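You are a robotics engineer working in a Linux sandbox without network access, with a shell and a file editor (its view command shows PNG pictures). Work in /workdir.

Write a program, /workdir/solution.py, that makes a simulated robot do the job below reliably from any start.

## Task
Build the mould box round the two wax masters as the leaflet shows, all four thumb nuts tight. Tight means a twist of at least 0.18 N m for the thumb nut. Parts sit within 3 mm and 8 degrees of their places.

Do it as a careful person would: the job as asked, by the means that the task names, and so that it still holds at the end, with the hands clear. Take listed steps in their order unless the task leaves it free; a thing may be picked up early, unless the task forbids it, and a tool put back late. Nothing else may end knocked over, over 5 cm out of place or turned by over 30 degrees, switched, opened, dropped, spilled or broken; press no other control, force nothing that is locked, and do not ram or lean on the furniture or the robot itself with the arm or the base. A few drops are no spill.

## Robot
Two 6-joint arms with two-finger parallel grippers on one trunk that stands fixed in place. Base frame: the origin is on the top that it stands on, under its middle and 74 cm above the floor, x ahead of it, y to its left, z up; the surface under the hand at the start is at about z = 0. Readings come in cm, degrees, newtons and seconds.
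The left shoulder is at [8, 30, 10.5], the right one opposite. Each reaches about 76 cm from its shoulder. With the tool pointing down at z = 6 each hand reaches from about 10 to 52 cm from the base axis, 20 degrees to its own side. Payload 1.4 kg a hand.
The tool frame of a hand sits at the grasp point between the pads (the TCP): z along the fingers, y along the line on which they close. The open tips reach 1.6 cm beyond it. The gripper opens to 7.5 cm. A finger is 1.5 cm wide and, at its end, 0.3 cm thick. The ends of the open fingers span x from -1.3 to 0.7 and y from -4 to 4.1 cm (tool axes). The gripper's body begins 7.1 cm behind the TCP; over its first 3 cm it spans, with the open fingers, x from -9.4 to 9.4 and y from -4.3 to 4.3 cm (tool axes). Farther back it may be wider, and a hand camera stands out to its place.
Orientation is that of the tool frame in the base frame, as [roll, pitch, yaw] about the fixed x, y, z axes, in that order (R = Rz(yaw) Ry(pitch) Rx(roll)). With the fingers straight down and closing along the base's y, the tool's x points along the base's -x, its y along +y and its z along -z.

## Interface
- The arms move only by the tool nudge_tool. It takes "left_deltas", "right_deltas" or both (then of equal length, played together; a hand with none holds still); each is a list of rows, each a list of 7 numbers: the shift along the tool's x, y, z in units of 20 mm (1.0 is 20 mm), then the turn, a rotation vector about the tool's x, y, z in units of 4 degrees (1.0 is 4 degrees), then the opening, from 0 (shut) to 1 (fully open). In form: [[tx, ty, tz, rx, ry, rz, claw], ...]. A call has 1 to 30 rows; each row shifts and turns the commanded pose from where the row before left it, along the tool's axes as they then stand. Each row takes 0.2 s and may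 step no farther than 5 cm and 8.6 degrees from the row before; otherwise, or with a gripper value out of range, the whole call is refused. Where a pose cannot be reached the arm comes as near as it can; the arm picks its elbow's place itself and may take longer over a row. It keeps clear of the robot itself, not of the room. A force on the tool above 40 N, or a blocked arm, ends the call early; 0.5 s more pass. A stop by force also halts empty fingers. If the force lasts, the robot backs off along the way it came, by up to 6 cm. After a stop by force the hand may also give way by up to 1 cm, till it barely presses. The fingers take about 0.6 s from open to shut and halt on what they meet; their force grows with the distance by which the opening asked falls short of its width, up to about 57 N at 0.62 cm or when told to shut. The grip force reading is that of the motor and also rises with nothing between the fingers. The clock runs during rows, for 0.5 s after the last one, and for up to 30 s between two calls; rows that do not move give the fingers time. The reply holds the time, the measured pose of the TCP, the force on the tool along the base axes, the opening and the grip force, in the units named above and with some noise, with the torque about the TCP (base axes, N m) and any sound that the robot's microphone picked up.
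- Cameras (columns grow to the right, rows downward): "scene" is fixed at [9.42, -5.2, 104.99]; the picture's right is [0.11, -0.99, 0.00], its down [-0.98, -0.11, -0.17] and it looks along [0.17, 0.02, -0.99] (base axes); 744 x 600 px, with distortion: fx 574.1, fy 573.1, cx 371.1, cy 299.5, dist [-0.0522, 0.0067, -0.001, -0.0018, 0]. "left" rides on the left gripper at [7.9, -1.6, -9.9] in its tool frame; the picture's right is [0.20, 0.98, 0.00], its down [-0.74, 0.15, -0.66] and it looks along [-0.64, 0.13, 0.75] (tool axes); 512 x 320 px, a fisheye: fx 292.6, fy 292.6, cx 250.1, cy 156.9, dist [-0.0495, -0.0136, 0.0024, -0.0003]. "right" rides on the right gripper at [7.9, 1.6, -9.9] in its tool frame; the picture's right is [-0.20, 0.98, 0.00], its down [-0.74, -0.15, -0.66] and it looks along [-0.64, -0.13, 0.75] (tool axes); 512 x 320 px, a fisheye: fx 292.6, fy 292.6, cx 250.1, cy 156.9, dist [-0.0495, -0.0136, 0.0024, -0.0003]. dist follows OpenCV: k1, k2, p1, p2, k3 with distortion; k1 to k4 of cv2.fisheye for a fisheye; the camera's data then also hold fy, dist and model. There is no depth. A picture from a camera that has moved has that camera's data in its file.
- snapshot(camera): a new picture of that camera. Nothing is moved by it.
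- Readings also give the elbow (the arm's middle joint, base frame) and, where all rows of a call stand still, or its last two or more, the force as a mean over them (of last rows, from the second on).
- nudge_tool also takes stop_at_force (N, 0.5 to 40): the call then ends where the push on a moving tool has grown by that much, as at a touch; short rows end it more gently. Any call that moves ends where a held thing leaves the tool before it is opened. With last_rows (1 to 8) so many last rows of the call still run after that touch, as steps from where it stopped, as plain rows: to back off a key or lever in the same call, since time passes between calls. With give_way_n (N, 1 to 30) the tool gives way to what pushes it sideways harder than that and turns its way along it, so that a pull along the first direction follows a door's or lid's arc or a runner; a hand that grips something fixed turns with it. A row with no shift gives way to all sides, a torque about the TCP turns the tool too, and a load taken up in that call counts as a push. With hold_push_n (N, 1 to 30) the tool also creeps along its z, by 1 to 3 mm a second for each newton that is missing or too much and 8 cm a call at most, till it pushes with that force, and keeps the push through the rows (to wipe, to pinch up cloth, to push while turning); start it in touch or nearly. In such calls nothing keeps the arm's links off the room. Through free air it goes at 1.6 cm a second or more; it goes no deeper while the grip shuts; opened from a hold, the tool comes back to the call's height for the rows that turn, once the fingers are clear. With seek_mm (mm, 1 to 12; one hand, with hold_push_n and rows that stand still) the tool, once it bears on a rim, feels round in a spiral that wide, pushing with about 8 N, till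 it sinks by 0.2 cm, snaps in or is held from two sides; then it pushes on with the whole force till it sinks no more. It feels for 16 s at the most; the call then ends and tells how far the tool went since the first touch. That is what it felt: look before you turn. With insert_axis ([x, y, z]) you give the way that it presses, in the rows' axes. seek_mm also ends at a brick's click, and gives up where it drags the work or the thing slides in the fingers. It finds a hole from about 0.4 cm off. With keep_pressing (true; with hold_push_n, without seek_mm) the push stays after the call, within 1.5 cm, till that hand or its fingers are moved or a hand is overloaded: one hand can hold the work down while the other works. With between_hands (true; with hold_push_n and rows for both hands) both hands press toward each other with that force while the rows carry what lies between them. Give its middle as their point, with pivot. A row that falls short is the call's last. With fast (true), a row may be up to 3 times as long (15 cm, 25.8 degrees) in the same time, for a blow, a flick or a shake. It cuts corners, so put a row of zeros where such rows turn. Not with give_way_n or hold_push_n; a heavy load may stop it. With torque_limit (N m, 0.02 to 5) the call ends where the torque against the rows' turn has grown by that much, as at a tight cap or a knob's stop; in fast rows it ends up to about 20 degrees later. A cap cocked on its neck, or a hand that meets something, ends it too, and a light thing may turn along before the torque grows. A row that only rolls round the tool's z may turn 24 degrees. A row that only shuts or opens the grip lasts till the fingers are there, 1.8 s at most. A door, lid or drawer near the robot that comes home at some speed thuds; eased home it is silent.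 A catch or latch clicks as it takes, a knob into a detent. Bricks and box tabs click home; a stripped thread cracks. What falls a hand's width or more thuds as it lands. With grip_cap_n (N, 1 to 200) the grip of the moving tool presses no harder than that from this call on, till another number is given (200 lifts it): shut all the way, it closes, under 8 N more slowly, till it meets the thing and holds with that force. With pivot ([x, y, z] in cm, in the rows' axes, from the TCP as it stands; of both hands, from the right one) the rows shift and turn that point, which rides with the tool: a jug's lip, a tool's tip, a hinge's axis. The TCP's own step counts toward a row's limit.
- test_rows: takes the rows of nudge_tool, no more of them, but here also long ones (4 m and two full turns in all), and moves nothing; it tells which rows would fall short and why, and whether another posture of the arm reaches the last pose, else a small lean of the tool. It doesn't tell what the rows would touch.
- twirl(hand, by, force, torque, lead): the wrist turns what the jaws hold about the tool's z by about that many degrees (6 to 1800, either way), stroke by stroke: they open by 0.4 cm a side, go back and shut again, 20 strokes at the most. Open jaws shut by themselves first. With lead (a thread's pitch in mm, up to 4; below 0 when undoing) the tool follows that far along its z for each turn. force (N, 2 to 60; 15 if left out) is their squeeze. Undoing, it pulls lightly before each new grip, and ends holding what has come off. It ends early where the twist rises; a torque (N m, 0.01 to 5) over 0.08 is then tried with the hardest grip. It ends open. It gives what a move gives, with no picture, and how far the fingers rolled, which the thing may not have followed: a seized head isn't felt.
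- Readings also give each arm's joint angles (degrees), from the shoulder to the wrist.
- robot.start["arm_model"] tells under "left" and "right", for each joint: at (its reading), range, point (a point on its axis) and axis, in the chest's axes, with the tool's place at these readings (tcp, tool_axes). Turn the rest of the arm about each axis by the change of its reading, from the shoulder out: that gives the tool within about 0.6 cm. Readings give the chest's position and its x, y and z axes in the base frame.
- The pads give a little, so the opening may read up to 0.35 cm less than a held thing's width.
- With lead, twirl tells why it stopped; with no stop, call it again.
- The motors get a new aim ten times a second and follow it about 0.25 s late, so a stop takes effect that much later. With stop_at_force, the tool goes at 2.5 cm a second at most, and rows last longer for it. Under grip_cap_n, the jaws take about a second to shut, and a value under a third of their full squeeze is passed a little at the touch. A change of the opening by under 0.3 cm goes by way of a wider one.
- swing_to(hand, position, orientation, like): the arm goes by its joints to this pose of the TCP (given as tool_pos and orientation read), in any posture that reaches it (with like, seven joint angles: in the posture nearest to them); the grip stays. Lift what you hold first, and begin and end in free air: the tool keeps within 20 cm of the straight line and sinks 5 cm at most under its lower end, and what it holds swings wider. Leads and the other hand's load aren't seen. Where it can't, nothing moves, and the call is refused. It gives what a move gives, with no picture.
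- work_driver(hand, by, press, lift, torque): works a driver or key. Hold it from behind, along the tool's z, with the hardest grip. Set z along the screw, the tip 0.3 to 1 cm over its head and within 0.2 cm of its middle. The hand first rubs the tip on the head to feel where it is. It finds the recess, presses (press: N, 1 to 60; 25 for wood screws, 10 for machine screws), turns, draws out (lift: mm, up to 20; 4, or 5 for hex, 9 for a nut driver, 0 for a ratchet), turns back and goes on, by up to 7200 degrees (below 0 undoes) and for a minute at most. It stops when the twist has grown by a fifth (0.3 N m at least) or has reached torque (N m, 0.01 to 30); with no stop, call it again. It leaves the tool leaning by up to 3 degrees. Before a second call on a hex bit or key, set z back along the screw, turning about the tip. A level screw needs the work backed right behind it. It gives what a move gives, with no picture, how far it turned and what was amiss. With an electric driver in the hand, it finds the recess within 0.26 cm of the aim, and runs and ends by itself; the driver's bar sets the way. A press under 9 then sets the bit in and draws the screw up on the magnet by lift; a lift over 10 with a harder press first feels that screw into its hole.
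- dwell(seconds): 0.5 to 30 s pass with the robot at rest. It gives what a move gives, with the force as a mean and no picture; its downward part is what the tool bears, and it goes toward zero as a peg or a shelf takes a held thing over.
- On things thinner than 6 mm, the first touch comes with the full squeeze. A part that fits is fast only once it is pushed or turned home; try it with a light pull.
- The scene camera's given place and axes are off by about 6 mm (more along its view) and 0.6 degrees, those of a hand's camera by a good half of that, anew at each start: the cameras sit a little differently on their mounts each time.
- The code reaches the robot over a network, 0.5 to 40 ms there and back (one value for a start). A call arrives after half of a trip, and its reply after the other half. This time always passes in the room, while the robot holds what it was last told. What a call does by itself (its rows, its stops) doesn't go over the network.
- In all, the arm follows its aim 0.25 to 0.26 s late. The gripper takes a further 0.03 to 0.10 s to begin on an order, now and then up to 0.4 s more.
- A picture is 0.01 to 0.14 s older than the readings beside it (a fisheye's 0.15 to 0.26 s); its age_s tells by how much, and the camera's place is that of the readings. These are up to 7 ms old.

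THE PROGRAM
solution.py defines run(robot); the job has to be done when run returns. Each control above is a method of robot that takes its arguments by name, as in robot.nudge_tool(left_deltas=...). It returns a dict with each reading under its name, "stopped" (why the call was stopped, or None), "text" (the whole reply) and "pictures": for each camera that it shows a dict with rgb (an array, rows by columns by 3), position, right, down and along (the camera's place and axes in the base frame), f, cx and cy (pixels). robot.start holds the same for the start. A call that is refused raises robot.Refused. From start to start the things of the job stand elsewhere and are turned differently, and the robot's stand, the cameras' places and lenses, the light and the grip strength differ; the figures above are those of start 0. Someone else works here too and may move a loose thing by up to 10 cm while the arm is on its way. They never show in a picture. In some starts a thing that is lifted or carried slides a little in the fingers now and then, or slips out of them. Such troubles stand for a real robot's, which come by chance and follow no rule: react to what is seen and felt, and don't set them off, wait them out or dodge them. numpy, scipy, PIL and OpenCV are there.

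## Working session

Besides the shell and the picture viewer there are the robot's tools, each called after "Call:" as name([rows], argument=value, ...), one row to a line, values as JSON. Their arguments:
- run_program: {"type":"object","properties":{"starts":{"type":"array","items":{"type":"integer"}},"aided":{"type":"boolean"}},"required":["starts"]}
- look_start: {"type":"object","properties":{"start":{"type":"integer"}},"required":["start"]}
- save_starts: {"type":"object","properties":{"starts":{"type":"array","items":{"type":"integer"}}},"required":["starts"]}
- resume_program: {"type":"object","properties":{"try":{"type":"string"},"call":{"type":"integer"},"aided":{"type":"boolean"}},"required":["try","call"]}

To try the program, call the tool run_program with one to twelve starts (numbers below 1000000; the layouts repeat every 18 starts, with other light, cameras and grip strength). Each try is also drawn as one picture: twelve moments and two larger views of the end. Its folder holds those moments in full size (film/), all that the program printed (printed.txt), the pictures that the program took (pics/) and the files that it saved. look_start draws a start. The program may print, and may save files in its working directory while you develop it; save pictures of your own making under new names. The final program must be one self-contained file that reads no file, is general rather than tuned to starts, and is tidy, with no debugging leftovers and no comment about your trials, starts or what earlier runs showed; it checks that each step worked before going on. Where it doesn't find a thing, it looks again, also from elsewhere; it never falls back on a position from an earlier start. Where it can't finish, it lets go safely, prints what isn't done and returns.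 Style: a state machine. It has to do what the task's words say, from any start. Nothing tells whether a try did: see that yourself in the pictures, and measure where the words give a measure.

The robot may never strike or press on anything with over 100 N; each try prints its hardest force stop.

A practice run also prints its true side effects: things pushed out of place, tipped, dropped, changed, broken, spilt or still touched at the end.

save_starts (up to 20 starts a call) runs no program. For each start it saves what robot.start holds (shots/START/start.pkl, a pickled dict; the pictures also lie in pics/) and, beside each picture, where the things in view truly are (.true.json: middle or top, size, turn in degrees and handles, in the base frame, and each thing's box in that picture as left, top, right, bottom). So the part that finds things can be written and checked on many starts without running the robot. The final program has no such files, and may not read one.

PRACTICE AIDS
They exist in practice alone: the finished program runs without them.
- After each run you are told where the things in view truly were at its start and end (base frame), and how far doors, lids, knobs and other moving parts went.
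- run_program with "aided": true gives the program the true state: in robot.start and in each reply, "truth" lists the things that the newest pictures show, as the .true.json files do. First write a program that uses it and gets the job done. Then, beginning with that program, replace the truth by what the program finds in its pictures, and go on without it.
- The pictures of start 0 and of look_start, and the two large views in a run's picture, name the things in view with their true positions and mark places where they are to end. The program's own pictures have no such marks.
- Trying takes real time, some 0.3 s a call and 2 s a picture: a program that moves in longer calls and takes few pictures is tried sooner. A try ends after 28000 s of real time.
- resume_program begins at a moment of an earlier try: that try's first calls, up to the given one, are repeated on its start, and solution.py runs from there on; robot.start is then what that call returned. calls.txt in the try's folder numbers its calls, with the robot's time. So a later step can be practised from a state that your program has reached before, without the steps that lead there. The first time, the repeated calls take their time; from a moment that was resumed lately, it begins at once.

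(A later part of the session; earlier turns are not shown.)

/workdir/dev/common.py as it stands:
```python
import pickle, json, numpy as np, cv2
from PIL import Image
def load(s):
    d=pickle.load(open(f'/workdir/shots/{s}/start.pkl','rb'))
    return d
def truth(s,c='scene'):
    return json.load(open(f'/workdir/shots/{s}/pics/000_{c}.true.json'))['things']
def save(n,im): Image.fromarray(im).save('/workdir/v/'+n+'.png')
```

View /workdir/v/a.png

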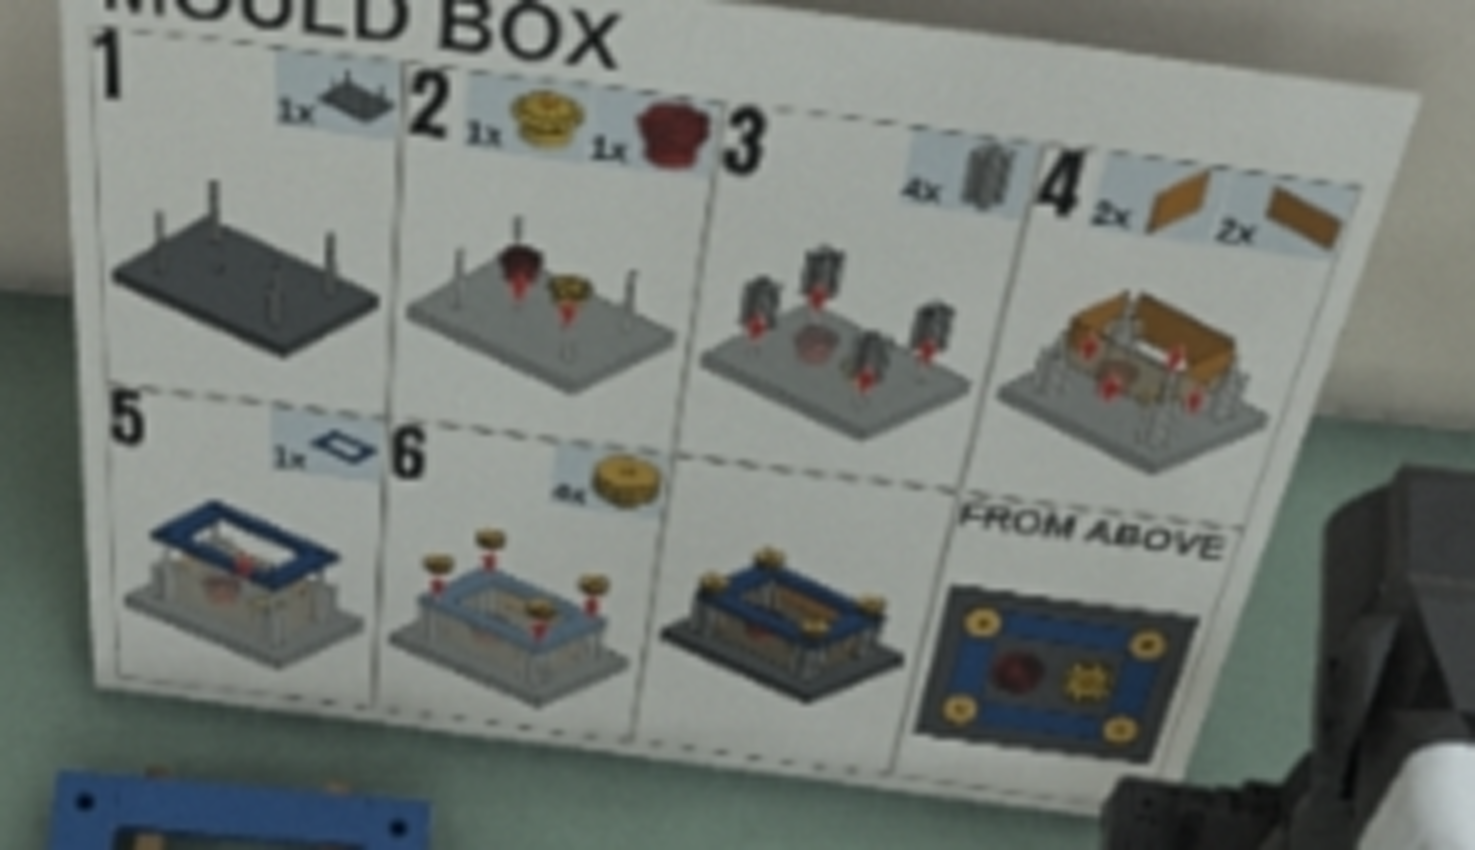

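View /workdir/v/b.png

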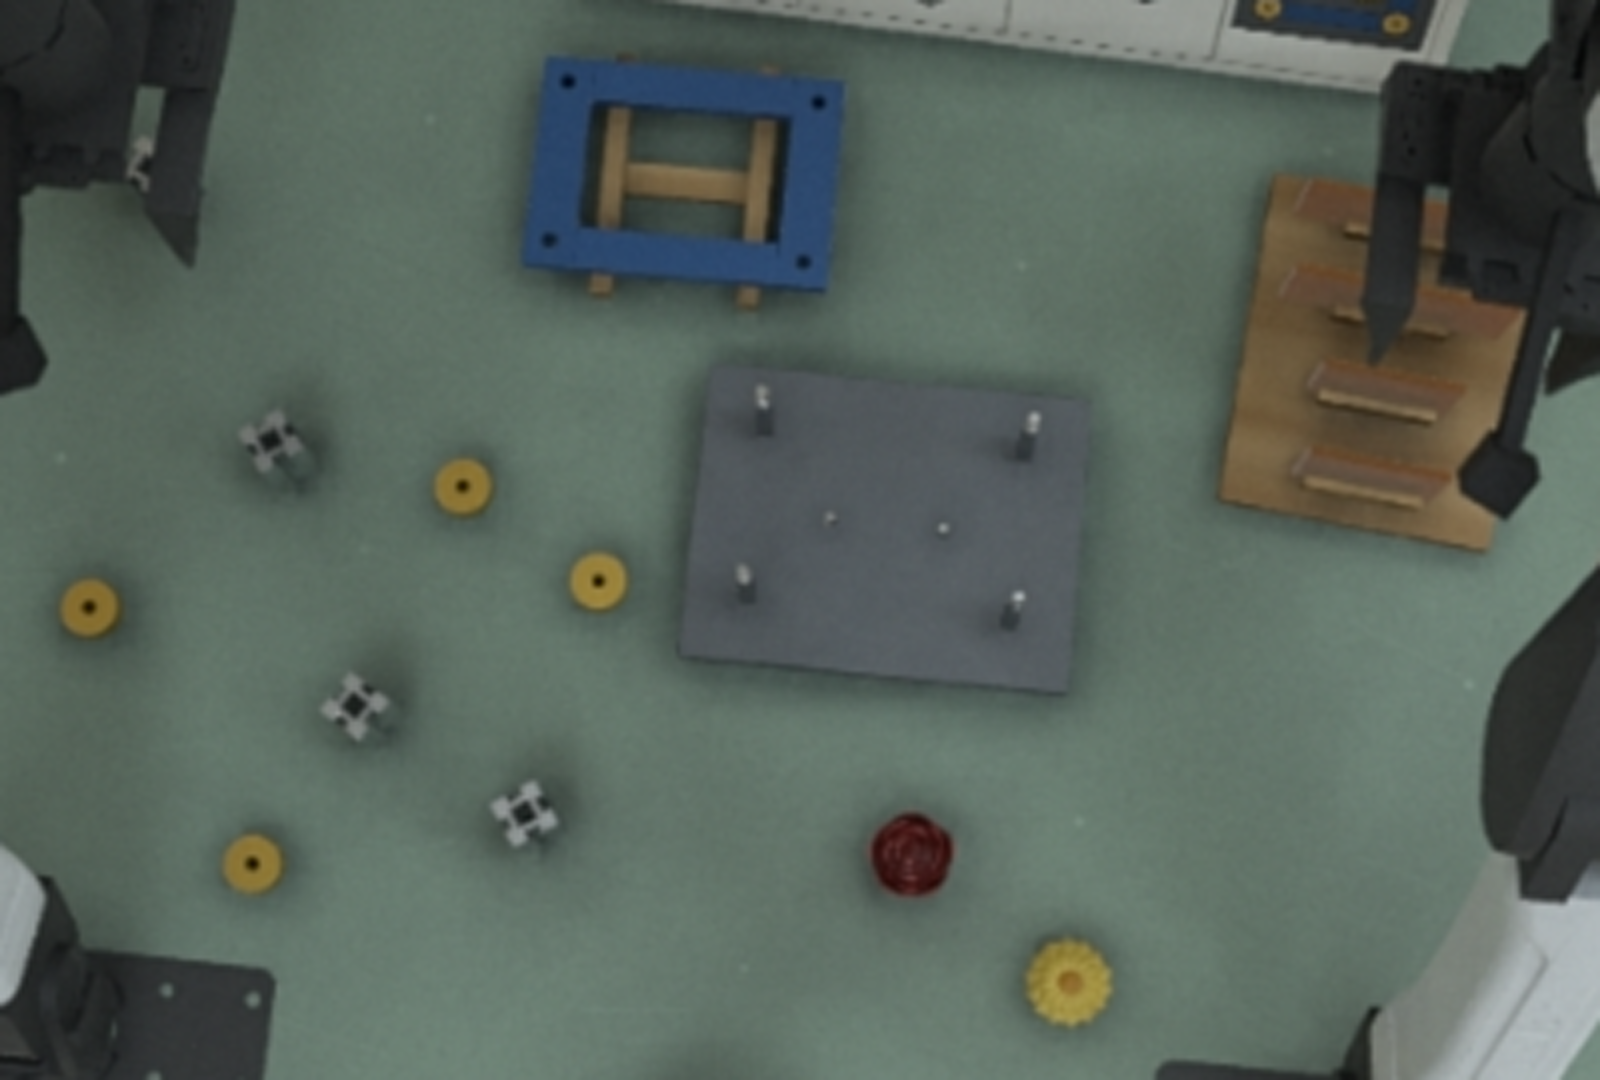

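View /workdir/v/c0.png

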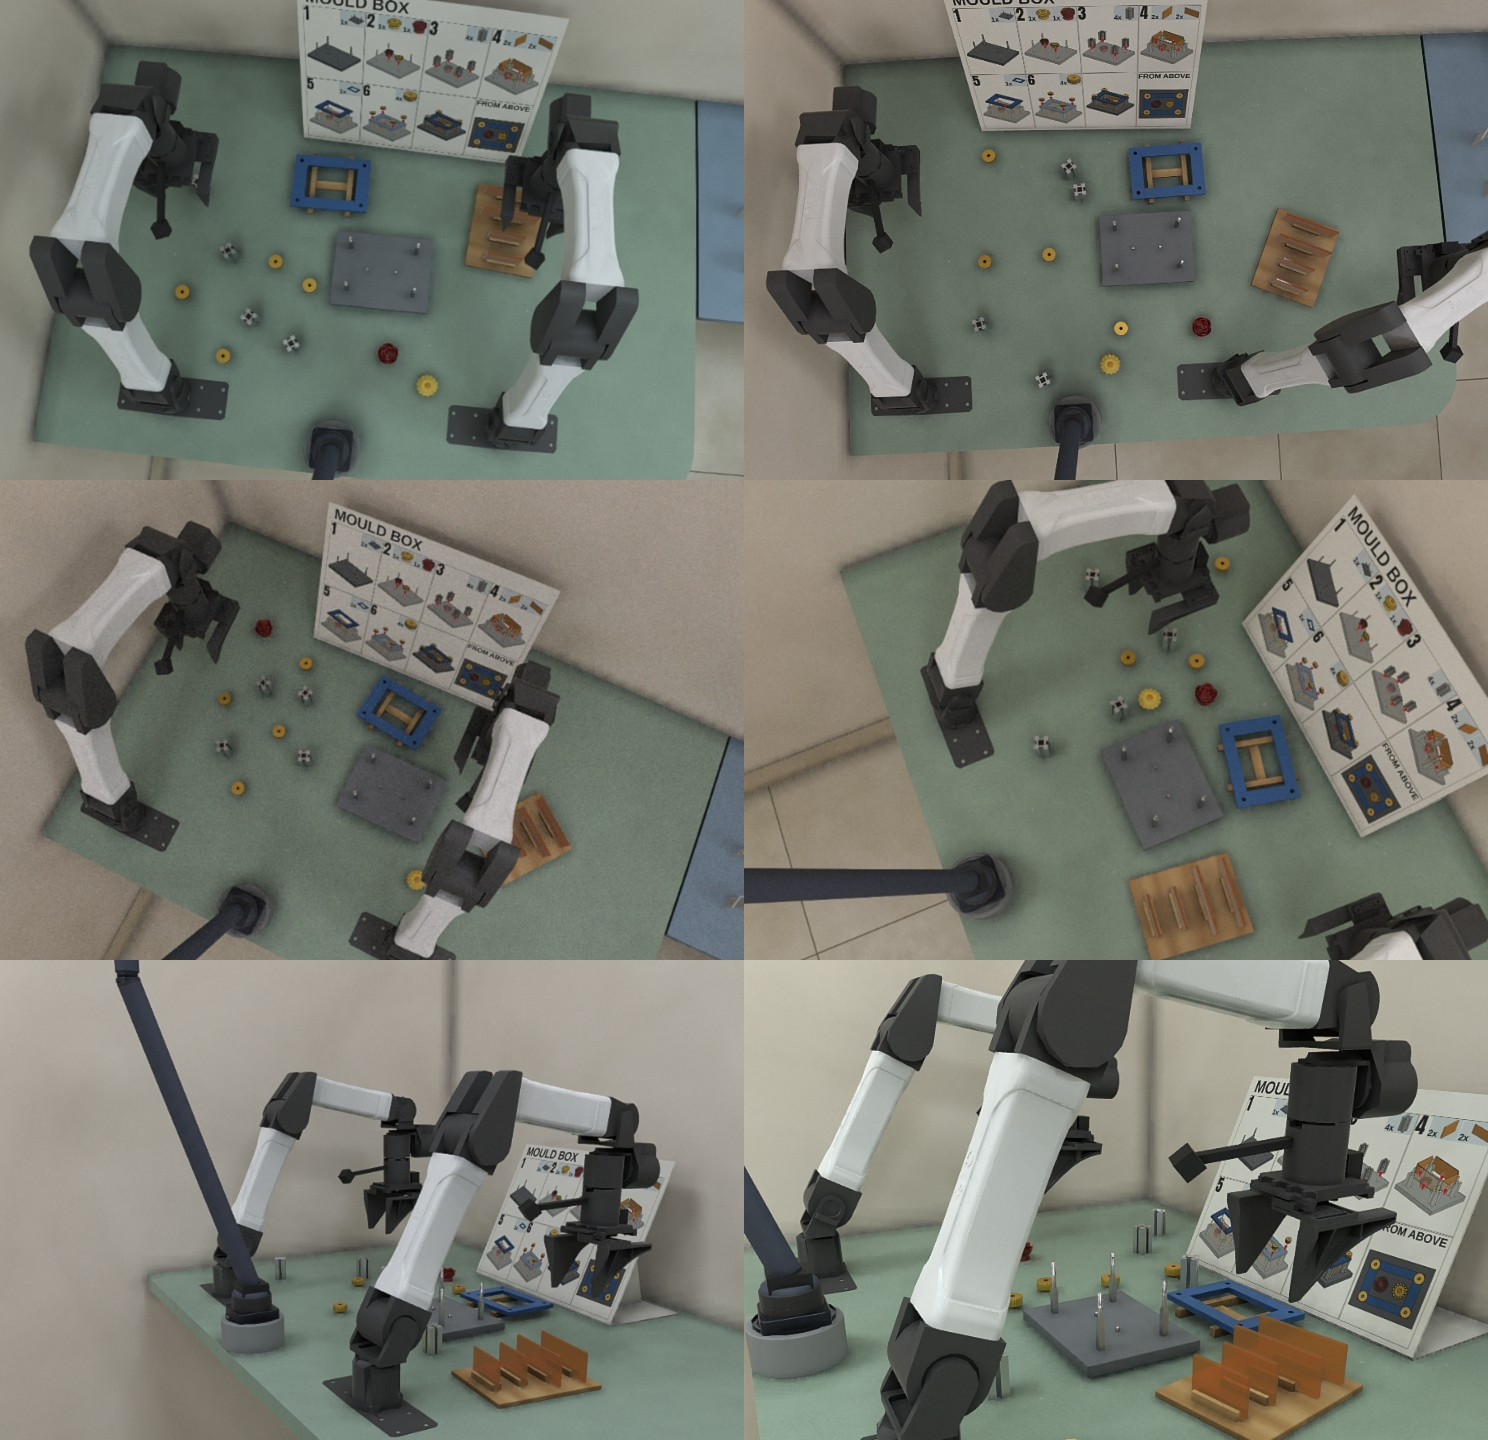

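View /workdir/v/c1.png

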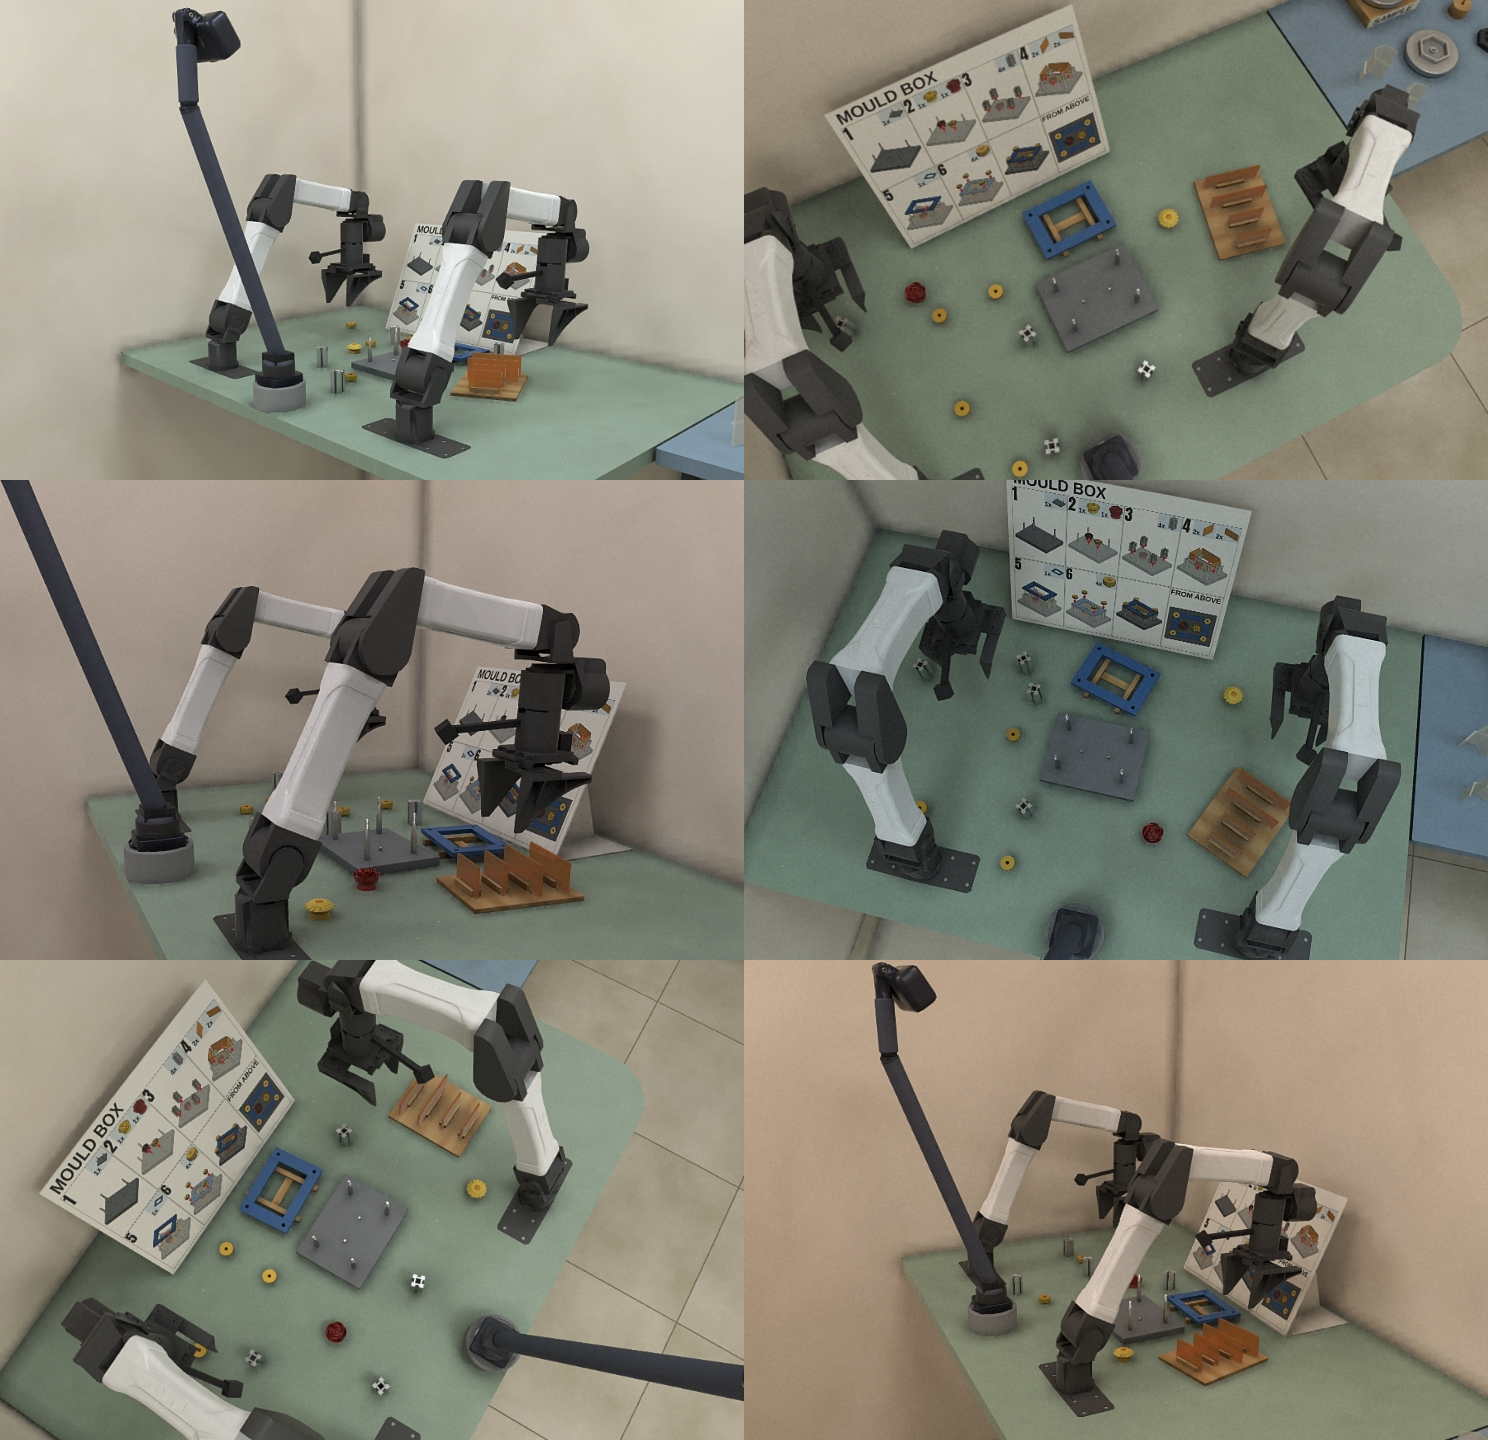

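View /workdir/v/c2.png

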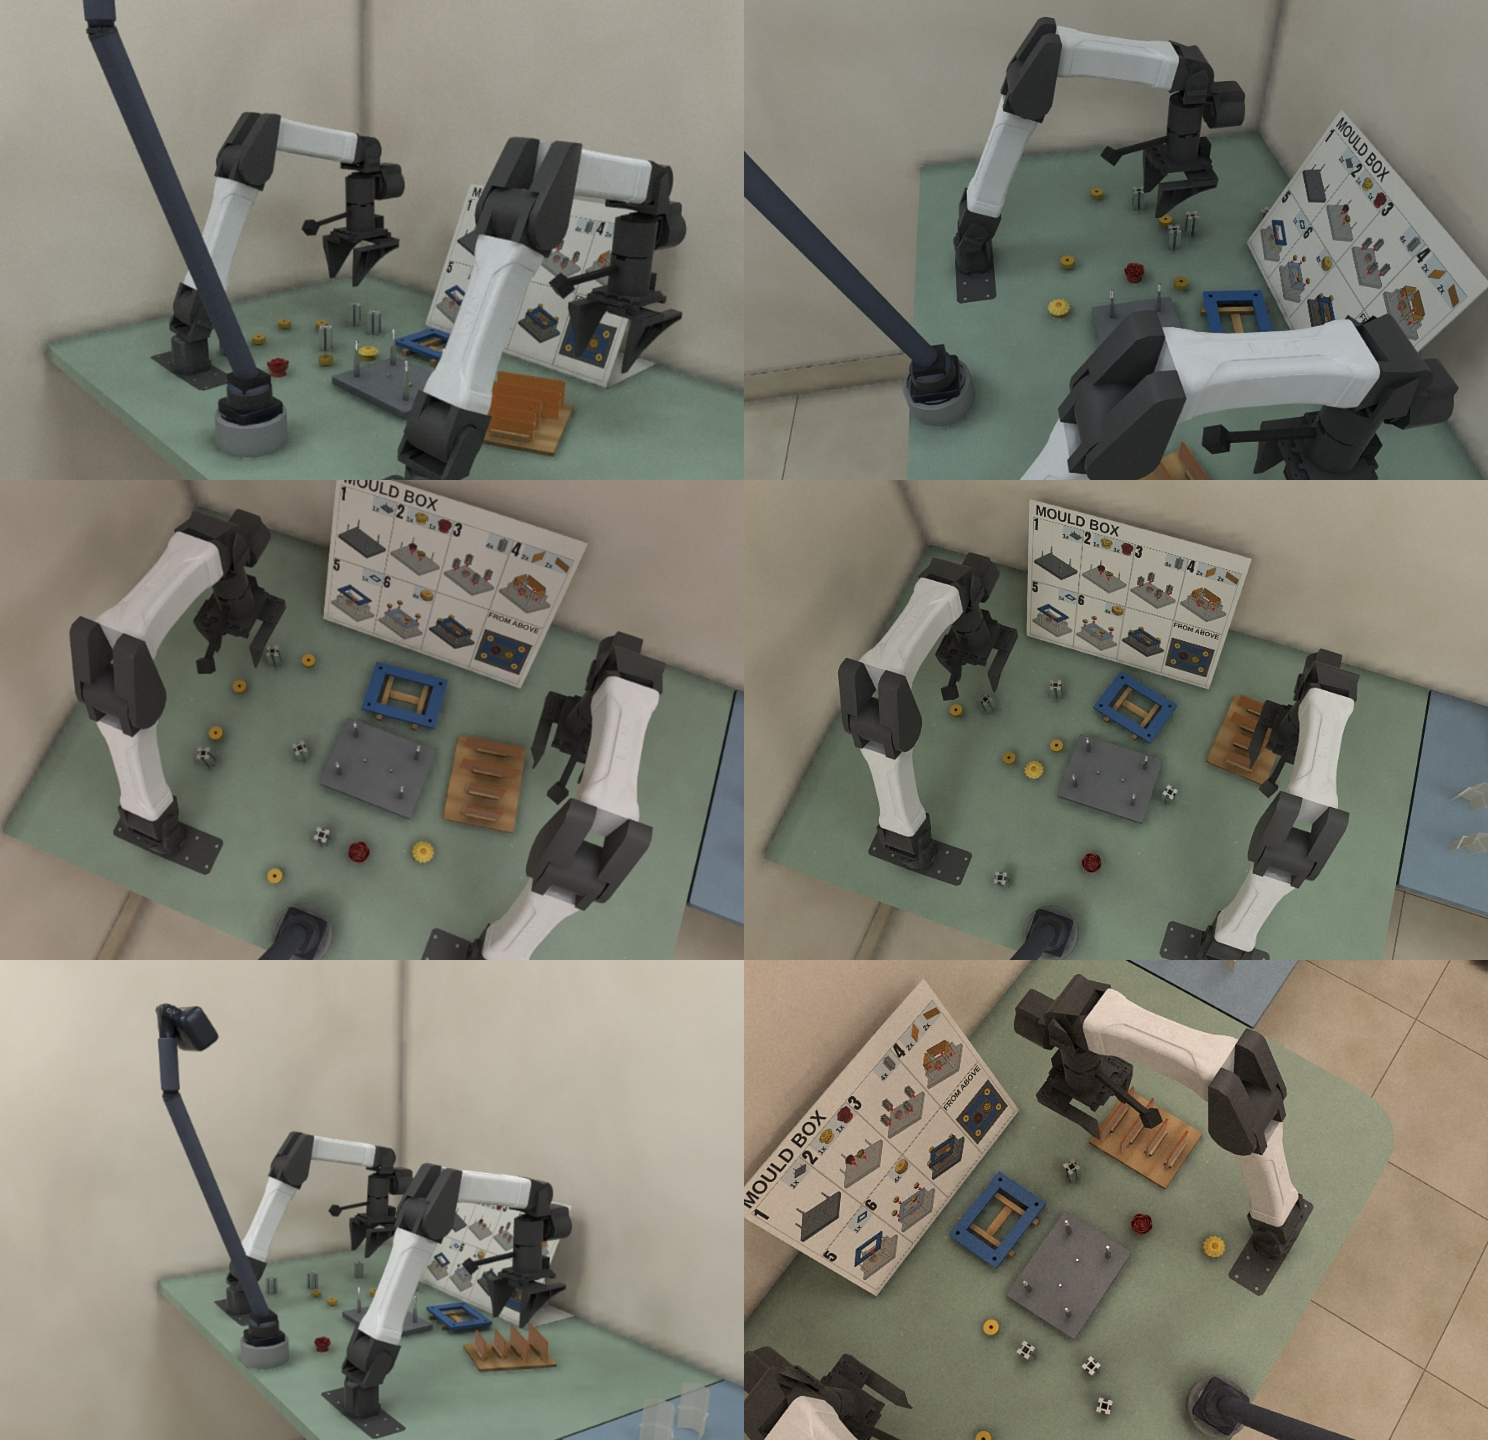

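```bash
cd /workdir/dev; python3 -c "
from common import *
np.set_printoptions(precision=2,suppress=True,linewidth=200)
for s in range(18):
    d=load(s)
    p=d['pictures']
    print('==',s,'scene',p['scene']['position'],p['scene']['f'],p['scene']['rgb'].shape,'L',d['left_tool_pos'],'R',d['right_tool_pos'],d['right_orientation'],'f',p['left']['f'],p['right']['f'],p['left']['cx'],p['left']['cy'],d['chest position'])
    seen={}
    for c in ['scene','left','right']:
        for t in truth(s,c): seen[(t['name'],tuple(t['centre']))]=t
    names={}
    for (n,c),t in seen.items(): names.setdefault(n,[]).append((c[0],c[1],t['yaw']))
    print('  ','; '.join(n.split()[-1]+' '+' '.join('(%.0f,%.0f|%.0f)'%x for x in v) for n,v in sorted(names.items()) if 'wall' not in n or 'rest' in n))
    print('   ',set(tuple(t['size']) for t in seen.values() if 'wall' in t['name'] or 'frame' in t['name']))
"
```

```text
== 0 scene [  9.42  -5.2  104.99] 574.1 (600, 744, 3) L [39.75, 29.66, 11.28] R [39.91, -29.65, 11.92] [179.8, -1.5, -179.8] f 292.6 292.6 250.1 156.9 [0.0, -0.01, 10.49]
   frame (49,6|-89); post (17,9|-145) (46,30|-26) (21,17|58) (33,23|36); rose (17,-8|-2); nut (25,31|26) (14,22|131) (29,7|-34) (32,14|-156); rest (43,-28|-95); daisy (12,-16|34)
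    {(13.0, 16.5, 1.8), (10.5, 0.4, 4.4), (14.4, 10.4, 0.8), (6.5, 0.4, 4.4)}
== 1 scene [ 13.38  -9.65 111.4 ] 566.5 (600, 744, 3) L [39.89, 29.64, 11.19] R [18.79, -63.0, 11.78] [-178.9, -0.1, 179.7] f 292.6 292.6 250.1 156.9 [-0.02, 0.0, 10.51]
   frame (48,-20|-89); post (49,-1|37) (19,17|15) (44,-3|-175) (8,6|21); rose (16,-25|-134); nut (17,-10|104) (53,15|5) (32,4|-101) (32,16|116); rest (29,-45|-114); daisy (10,-7|-100)
    {(13.0, 16.5, 1.8), (10.5, 0.4, 4.4), (14.4, 10.4, 0.8), (6.5, 0.4, 4.4)}
== 2 scene [ 11.61 -19.51 106.47] 537.1 (600, 744, 3) L [39.78, 29.61, 11.23] R [39.88, -29.64, 11.91] [179.8, -1.6, -180.0] f 292.6 292.6 250.1 156.9 [-0.0, 0.0, 10.51]
   frame (48,-10|-97); post (43,9|77) (26,19|122) (31,3|-156) (42,17|164); rose (54,24|-155); nut (34,11|-167) (36,24|-53) (50,12|-44) (20,12|-171); rest (35,-42|-129); daisy (19,-27|129)
    {(13.0, 16.5, 1.8), (10.5, 0.4, 4.4), (14.4, 10.4, 0.8), (6.5, 0.4, 4.4)}
== 3 scene [ 14.83 -18.77 105.17] 660.3 (600, 744, 3) L [39.79, 29.63, 11.23] R [39.87, -29.65, 11.9] [179.7, -1.8, -180.0] f 292.6 292.6 250.1 156.9 [-0.01, 0.01, 10.5]
   frame (49,2|-103); post (36,43|152) (17,17|-24) (31,19|6) (44,27|-115); rose (46,16|119); nut (36,27|-117) (18,45|-87) (59,38|-85) (47,22|-155); rest (29,-15|-97); daisy (37,19|-69)
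    {(13.0, 16.5, 1.8), (10.5, 0.4, 4.4), (14.4, 10.4, 0.8), (6.5, 0.4, 4.4)}
== 4 scene [ -38.51 -111.48   40.92] 763.1 (600, 744, 3) L [39.73, 29.63, 11.23] R [39.9, -29.72, 11.88] [179.9, -1.5, 179.7] f 292.6 292.6 250.1 156.9 [-0.01, 0.01, 10.49]
   frame (48,-4|-89); post (23,-18|-2) (20,37|-25) (35,18|-132) (35,28|-76); plate (32,-6|-90); rose (50,18|-164); nut (26,7|125) (31,23|-165) (46,8|39) (20,8|172); rest (28,-34|-96)
    {(13.0, 16.5, 1.8), (10.5, 0.4, 4.4), (14.4, 10.4, 0.8), (6.5, 0.4, 4.4)}
== 5 scene [ -2.89 -77.93  33.16] 708.9 (600, 744, 3) L [39.92, 29.62, 10.71] R [39.65, -29.69, 12.54] [179.8, -2.0, -180.0] f 292.6 292.6 250.1 156.9 [0.01, -0.0, 10.5]
   frame (49,-13|-88); post (16,-18|-94) (53,16|105) (50,-1|137) (61,24|-144); rose (35,22|118); nut (41,4|158) (32,7|98) (26,4|56) (51,4|105); rest (39,-30|-77); daisy (18,-33|69)
    {(13.0, 16.5, 1.8), (10.5, 0.4, 4.4), (14.4, 10.4, 0.8), (6.5, 0.4, 4.4)}
== 6 scene [ -81.25 -114.66   47.95] 763.1 (600, 744, 3) L [39.87, 29.66, 11.06] R [39.9, -29.66, 11.69] [179.7, -1.6, 180.0] f 292.6 292.6 250.1 156.9 [0.01, 0.0, 10.5]
   frame (49,-0|-89); post (13,-2|-62) (22,14|43) (52,-12|-147) (48,18|-128); rose (45,11|82); nut (19,2|-112) (42,20|-42) (53,16|115) (52,38|-108); rest (37,-21|-62); daisy (35,18|-25)
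    {(13.0, 16.5, 1.8), (10.5, 0.4, 4.4), (14.4, 10.4, 0.8), (6.5, 0.4, 4.4)}
== 7 scene [ -3.15   1.76 109.22] 637.0 (600, 744, 3) L [39.77, 29.67, 11.18] R [18.78, -52.9, 11.84] [-179.5, -0.1, 179.9] f 292.6 292.6 250.1 156.9 [-0.0, -0.0, 10.5]
   frame (43,-12|-88); post (42,32|-43) (11,-12|29) (7,7|164) (26,3|101); rose (42,18|42); nut (6,14|23) (36,16|-177) (36,5|0) (19,19|-179); rest (31,-42|-101); daisy (36,-29|-105)
    {(13.0, 16.5, 1.8), (10.5, 0.4, 4.4), (14.4, 10.4, 0.8), (6.5, 0.4, 4.4)}
== 8 scene [ -19.56 -109.98   37.17] 763.1 (600, 744, 3) L [39.85, 29.59, 11.26] R [39.82, -29.59, 11.93] [179.6, -1.7, -179.9] f 292.6 292.6 250.1 156.9 [0.0, -0.01, 10.5]
   frame (48,-8|-100); post (31,8|107) (34,43|19) (18,8|58) (48,8|163); rose (25,-18|-160); nut (22,28|-37) (29,33|141) (38,20|-82) (48,21|-83); rest (42,-28|-98); daisy (15,-25|-67)
    {(13.0, 16.5, 1.8), (10.5, 0.4, 4.4), (14.4, 10.4, 0.8), (6.5, 0.4, 4.4)}
== 9 scene [ -3.69  -8.26 102.68] 575.7 (600, 744, 3) L [39.72, 29.67, 11.83] R [39.93, -29.62, 11.9] [179.8, -1.5, 179.6] f 292.6 292.6 250.1 156.9 [-0.0, -0.0, 10.5]
   frame (49,4|-106); post (42,19|88) (48,22|-134) (19,14|-121) (42,42|74); rose (20,-9|71); nut (9,15|-99) (33,21|132) (15,33|74) (53,39|3); rest (26,-24|-114); daisy (51,-19|-9)
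    {(13.0, 16.5, 1.8), (10.5, 0.4, 4.4), (14.4, 10.4, 0.8), (6.5, 0.4, 4.4)}
== 10 scene [ 12.95  17.15 102.93] 565.6 (600, 744, 3) L [39.7, 29.63, 11.27] R [39.93, -29.64, 11.89] [179.7, -1.6, 179.9] f 292.6 292.6 250.1 156.9 [0.02, 0.01, 10.48]
   frame (48,-5|-87); post (44,-21|-15) (13,16|72) (17,-3|19) (35,24|178); plate (32,-6|-90); rose (25,12|-158); nut (51,10|-142) (41,10|-85) (45,28|-70); rest (30,-36|-92); daisy (16,-25|88)
    {(13.0, 16.5, 1.8), (10.5, 0.4, 4.4), (14.4, 10.4, 0.8), (6.5, 0.4, 4.4)}
== 11 scene [ -38.05 -140.03   67.51] 763.1 (600, 744, 3) L [39.74, 29.62, 10.23] R [40.02, -29.68, 11.65] [179.8, -1.4, 179.8] f 292.6 292.6 250.1 156.9 [0.0, -0.0, 10.51]
   frame (43,-12|-92); rest (43,-12|-92); post (10,14|44) (30,33|91) (43,2|119) (29,18|-12); rose (36,7|-101); nut (40,23|-171) (31,27|-16) (14,7|24); rest (34,-32|-78); daisy (18,-24|-120)
    {(6.5, 0.4, 4.4), (13.0, 16.5, 1.8), (10.5, 0.4, 4.4), (14.4, 10.4, 0.8), (8.0, 12.0, 1.2)}
== 12 scene [-49.4  -84.87  51.41] 763.1 (600, 744, 3) L [39.69, 29.66, 11.2] R [39.85, -29.65, 11.89] [179.7, -1.8, -180.0] f 292.6 292.6 250.1 156.9 [-0.01, 0.01, 10.5]
   frame (44,7|-88); post (30,22|-133) (42,23|-57) (14,32|20) (42,30|-134); rose (16,18|61); nut (22,33|127) (25,16|-25) (36,32|-111) (30,37|-155); rest (33,-21|-63); daisy (33,14|98)
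    {(13.0, 16.5, 1.8), (10.5, 0.4, 4.4), (14.4, 10.4, 0.8), (6.5, 0.4, 4.4)}
== 13 scene [ 15.14 -59.28  79.73] 620.2 (600, 744, 3) L [39.71, 29.6, 11.01] R [39.97, -29.69, 11.68] [179.7, -1.4, -180.0] f 292.6 292.6 250.1 156.9 [0.0, 0.0, 10.49]
   frame (49,5|-99); post (48,31|180) (63,30|122) (44,28|84) (40,41|175); rose (35,21|-117); nut (44,34|64) (32,46|94) (23,26|-140) (42,17|0); rest (28,-24|-73); daisy (20,15|7)
    {(13.0, 16.5, 1.8), (10.5, 0.4, 4.4), (14.4, 10.4, 0.8), (6.5, 0.4, 4.4)}
== 14 scene [  3.53 -11.65  98.18] 545.0 (600, 744, 3) L [39.79, 29.65, 11.23] R [39.89, -29.64, 11.89] [179.7, -1.8, 179.9] f 292.6 292.6 250.1 156.9 [-0.01, 0.0, 10.49]
   frame (48,0|-84); post (16,4|-86) (30,14|-45) (46,27|112) (22,30|20); rose (16,-3|-79); nut (27,30|79) (38,30|14) (7,9|-87) (48,20|5); rest (37,-20|-80); daisy (21,-14|31)
    {(13.0, 16.5, 1.8), (10.5, 0.4, 4.4), (14.4, 10.4, 0.8), (6.5, 0.4, 4.4)}
== 15 scene [ -1.12 -12.17 108.19] 561.6 (600, 744, 3) L [39.83, 29.65, 11.23] R [39.88, -29.71, 11.89] [179.6, -1.6, -179.0] f 292.6 292.6 250.1 156.9 [-0.0, -0.01, 10.49]
   frame (49,-0|-106); post (32,-13|-105) (39,29|-25) (6,12|101) (47,16|-72); rose (15,-3|107); nut (30,20|41) (36,12|-154) (51,38|-131) (36,35|-42); rest (50,-25|-96); daisy (29,15|-159)
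    {(13.0, 16.5, 1.8), (10.5, 0.4, 4.4), (14.4, 10.4, 0.8), (6.5, 0.4, 4.4)}
== 16 scene [ -55.54 -137.86   64.66] 763.1 (600, 744, 3) L [39.86, 29.69, 11.29] R [39.83, -29.67, 11.98] [179.7, -1.8, 179.8] f 292.6 292.6 250.1 156.9 [0.01, -0.01, 10.5]
   frame (48,-3|-101); post (52,22|-126) (18,38|25) (29,37|-81) (45,39|164); plate (32,4|-90); rose (13,-2|-49); nut (45,26|-155) (28,22|163) (40,23|157) (27,30|-100); rest (45,-25|-112)
    {(13.0, 16.5, 1.8), (10.5, 0.4, 4.4), (14.4, 10.4, 0.8), (6.5, 0.4, 4.4)}
== 17 scene [ 14.71  10.06 102.59] 609.7 (600, 744, 3) L [39.86, 29.61, 11.18] R [39.85, -29.67, 11.9] [179.7, -1.9, 179.9] f 292.6 292.6 250.1 156.9 [-0.0, -0.01, 10.51]
   frame (48,-7|-92); post (42,-21|-113) (31,9|-180) (21,6|-99) (15,10|-71); rose (27,-20|-40); nut (24,30|87) (36,34|-21) (38,9|-147) (29,25|-5); rest (35,-34|-91); daisy (14,-23|167)
    {(13.0, 16.5, 1.8), (10.5, 0.4, 4.4), (14.4, 10.4, 0.8), (6.5, 0.4, 4.4)}
```

```bash
cd /workdir/dev; python3 -c "
from common import *
im=load(5)['pictures']['scene']['rgb']
save('a',cv2.resize(im[230:490,250:640],None,fx=4,fy=4,interpolation=cv2.INTER_CUBIC))
ims=[load(s)['pictures'][c]['rgb'] for s in [0,2,3,5,9,15] for c in ['left','right']]
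save('b',np.vstack([np.hstack(ims[j*3:j*3+3]) for j in range(4)]))
"
```

```text
(no output)
```

View /workdir/v/a.png

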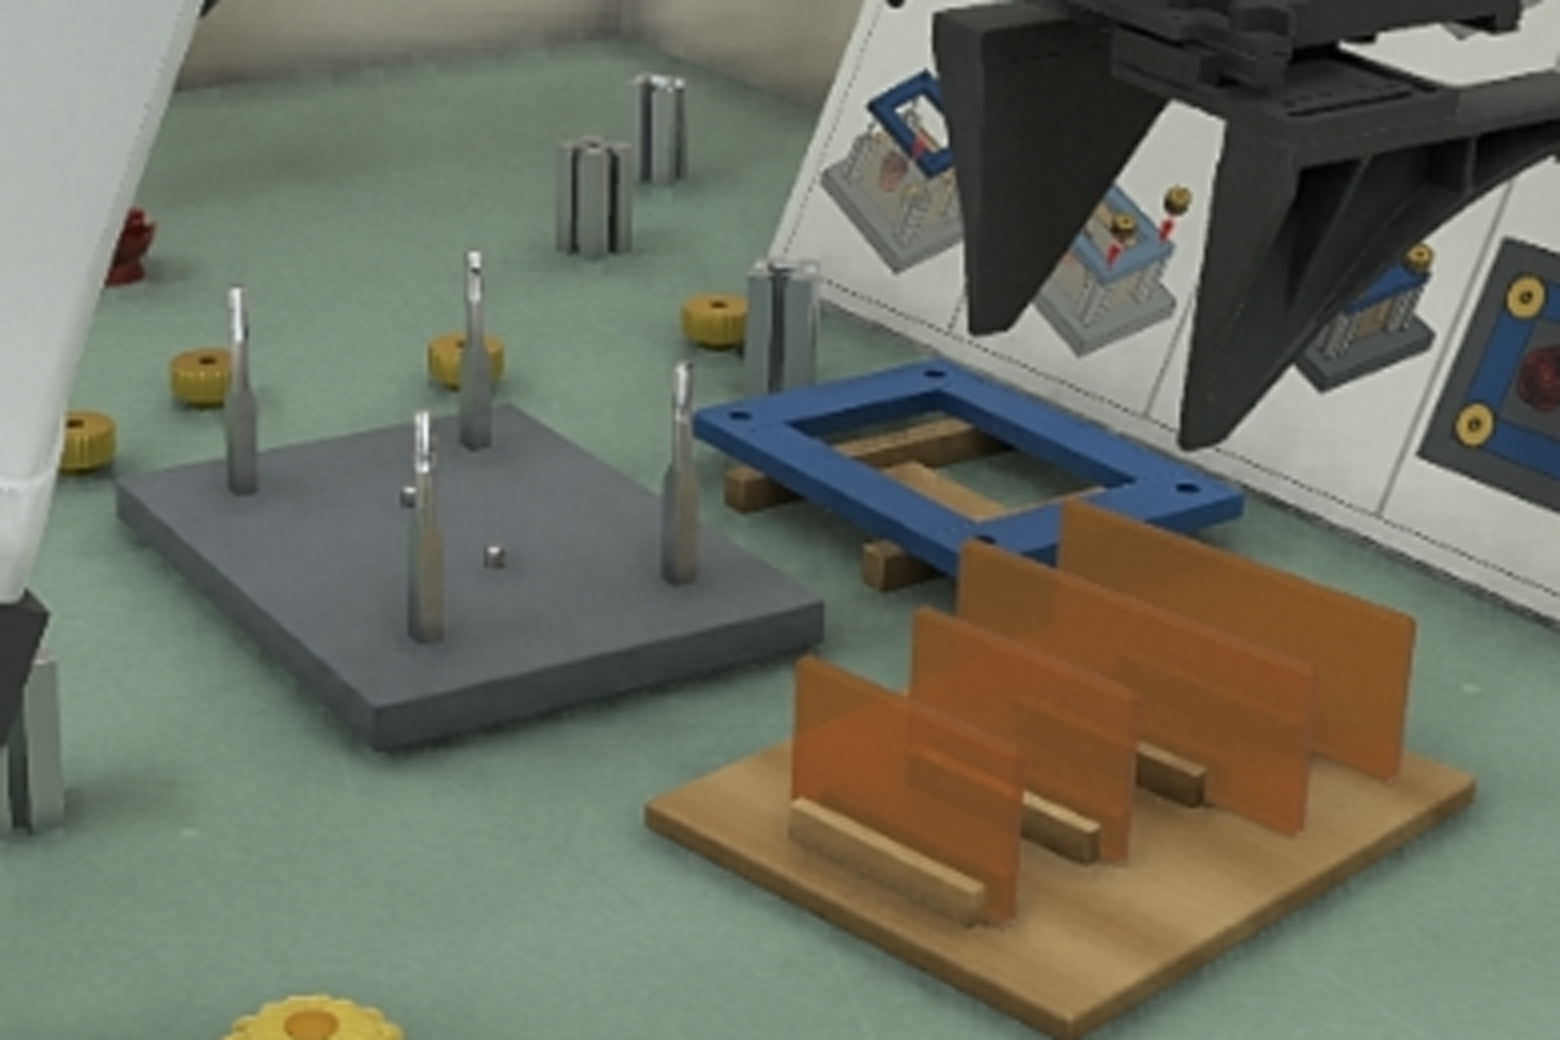

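View /workdir/v/b.png

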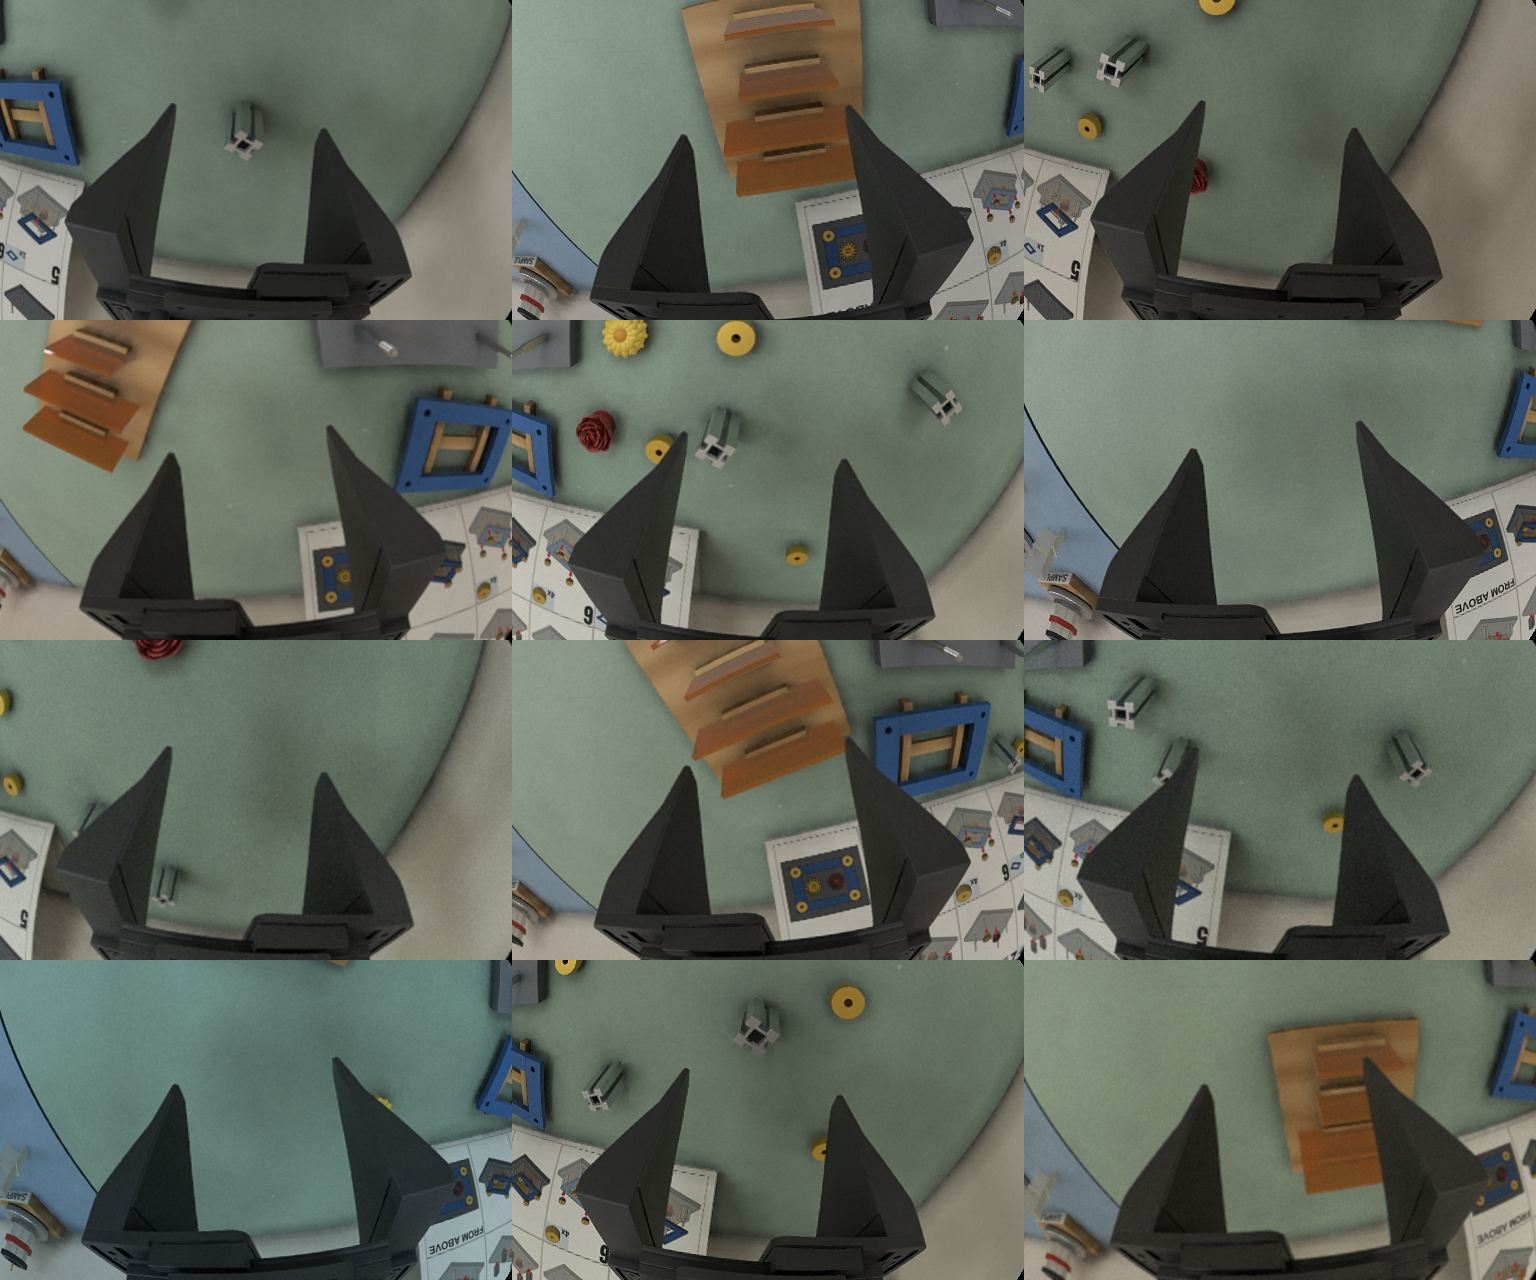

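```bash
cd /workdir; cat > solution.py <<'E'
import numpy as np, time, os, pickle
from scipy.spatial.transform import Rotation as Rot
def run(robot):
    print(os.getcwd(), os.listdir('.'))
    print([a for a in dir(robot) if not a.startswith('_')])
    log=[]
    def show(tag,r,t0):
        print('---',tag,'%.2fs'%(time.time()-t0),list(r.get('pictures',{}).keys()))
        print(r['text'])
        log.append((tag,r))
    def do(tag,f,**k):
        t0=time.time()
        try: r=f(**k)
        except robot.Refused as e:
            print(tag,'REFUSED',e); return
        show(tag,r,t0); return r
    print(robot.start.get('truth'))
    do('zero',robot.nudge_tool,right_deltas=[[0,0,0,0,0,0,1]]*2)
    do('zero',robot.nudge_tool,right_deltas=[[0,0,0,0,0,0,1]]*2)
    do('up',robot.nudge_tool,right_deltas=[[0,0,-1,0,0,0,1]]*3)
    do('test',robot.test_rows,right_deltas=[[-10,0,0,0,0,0,1]])
    do('swing',robot.swing_to,hand='right',position=[34,-6,17],orientation=[180,0,180])
    do('snap',robot.snapshot,camera='right')
    for i in range(3):
        do('x',robot.nudge_tool,right_deltas=[[0.05,0,0,0,0,0,1]])
    do('snap',robot.snapshot,camera='scene')
    do('dwell',robot.dwell,seconds=1)
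    pickle.dump(log,open('log.pkl','wb'))
E
```

```text
(no output)
```

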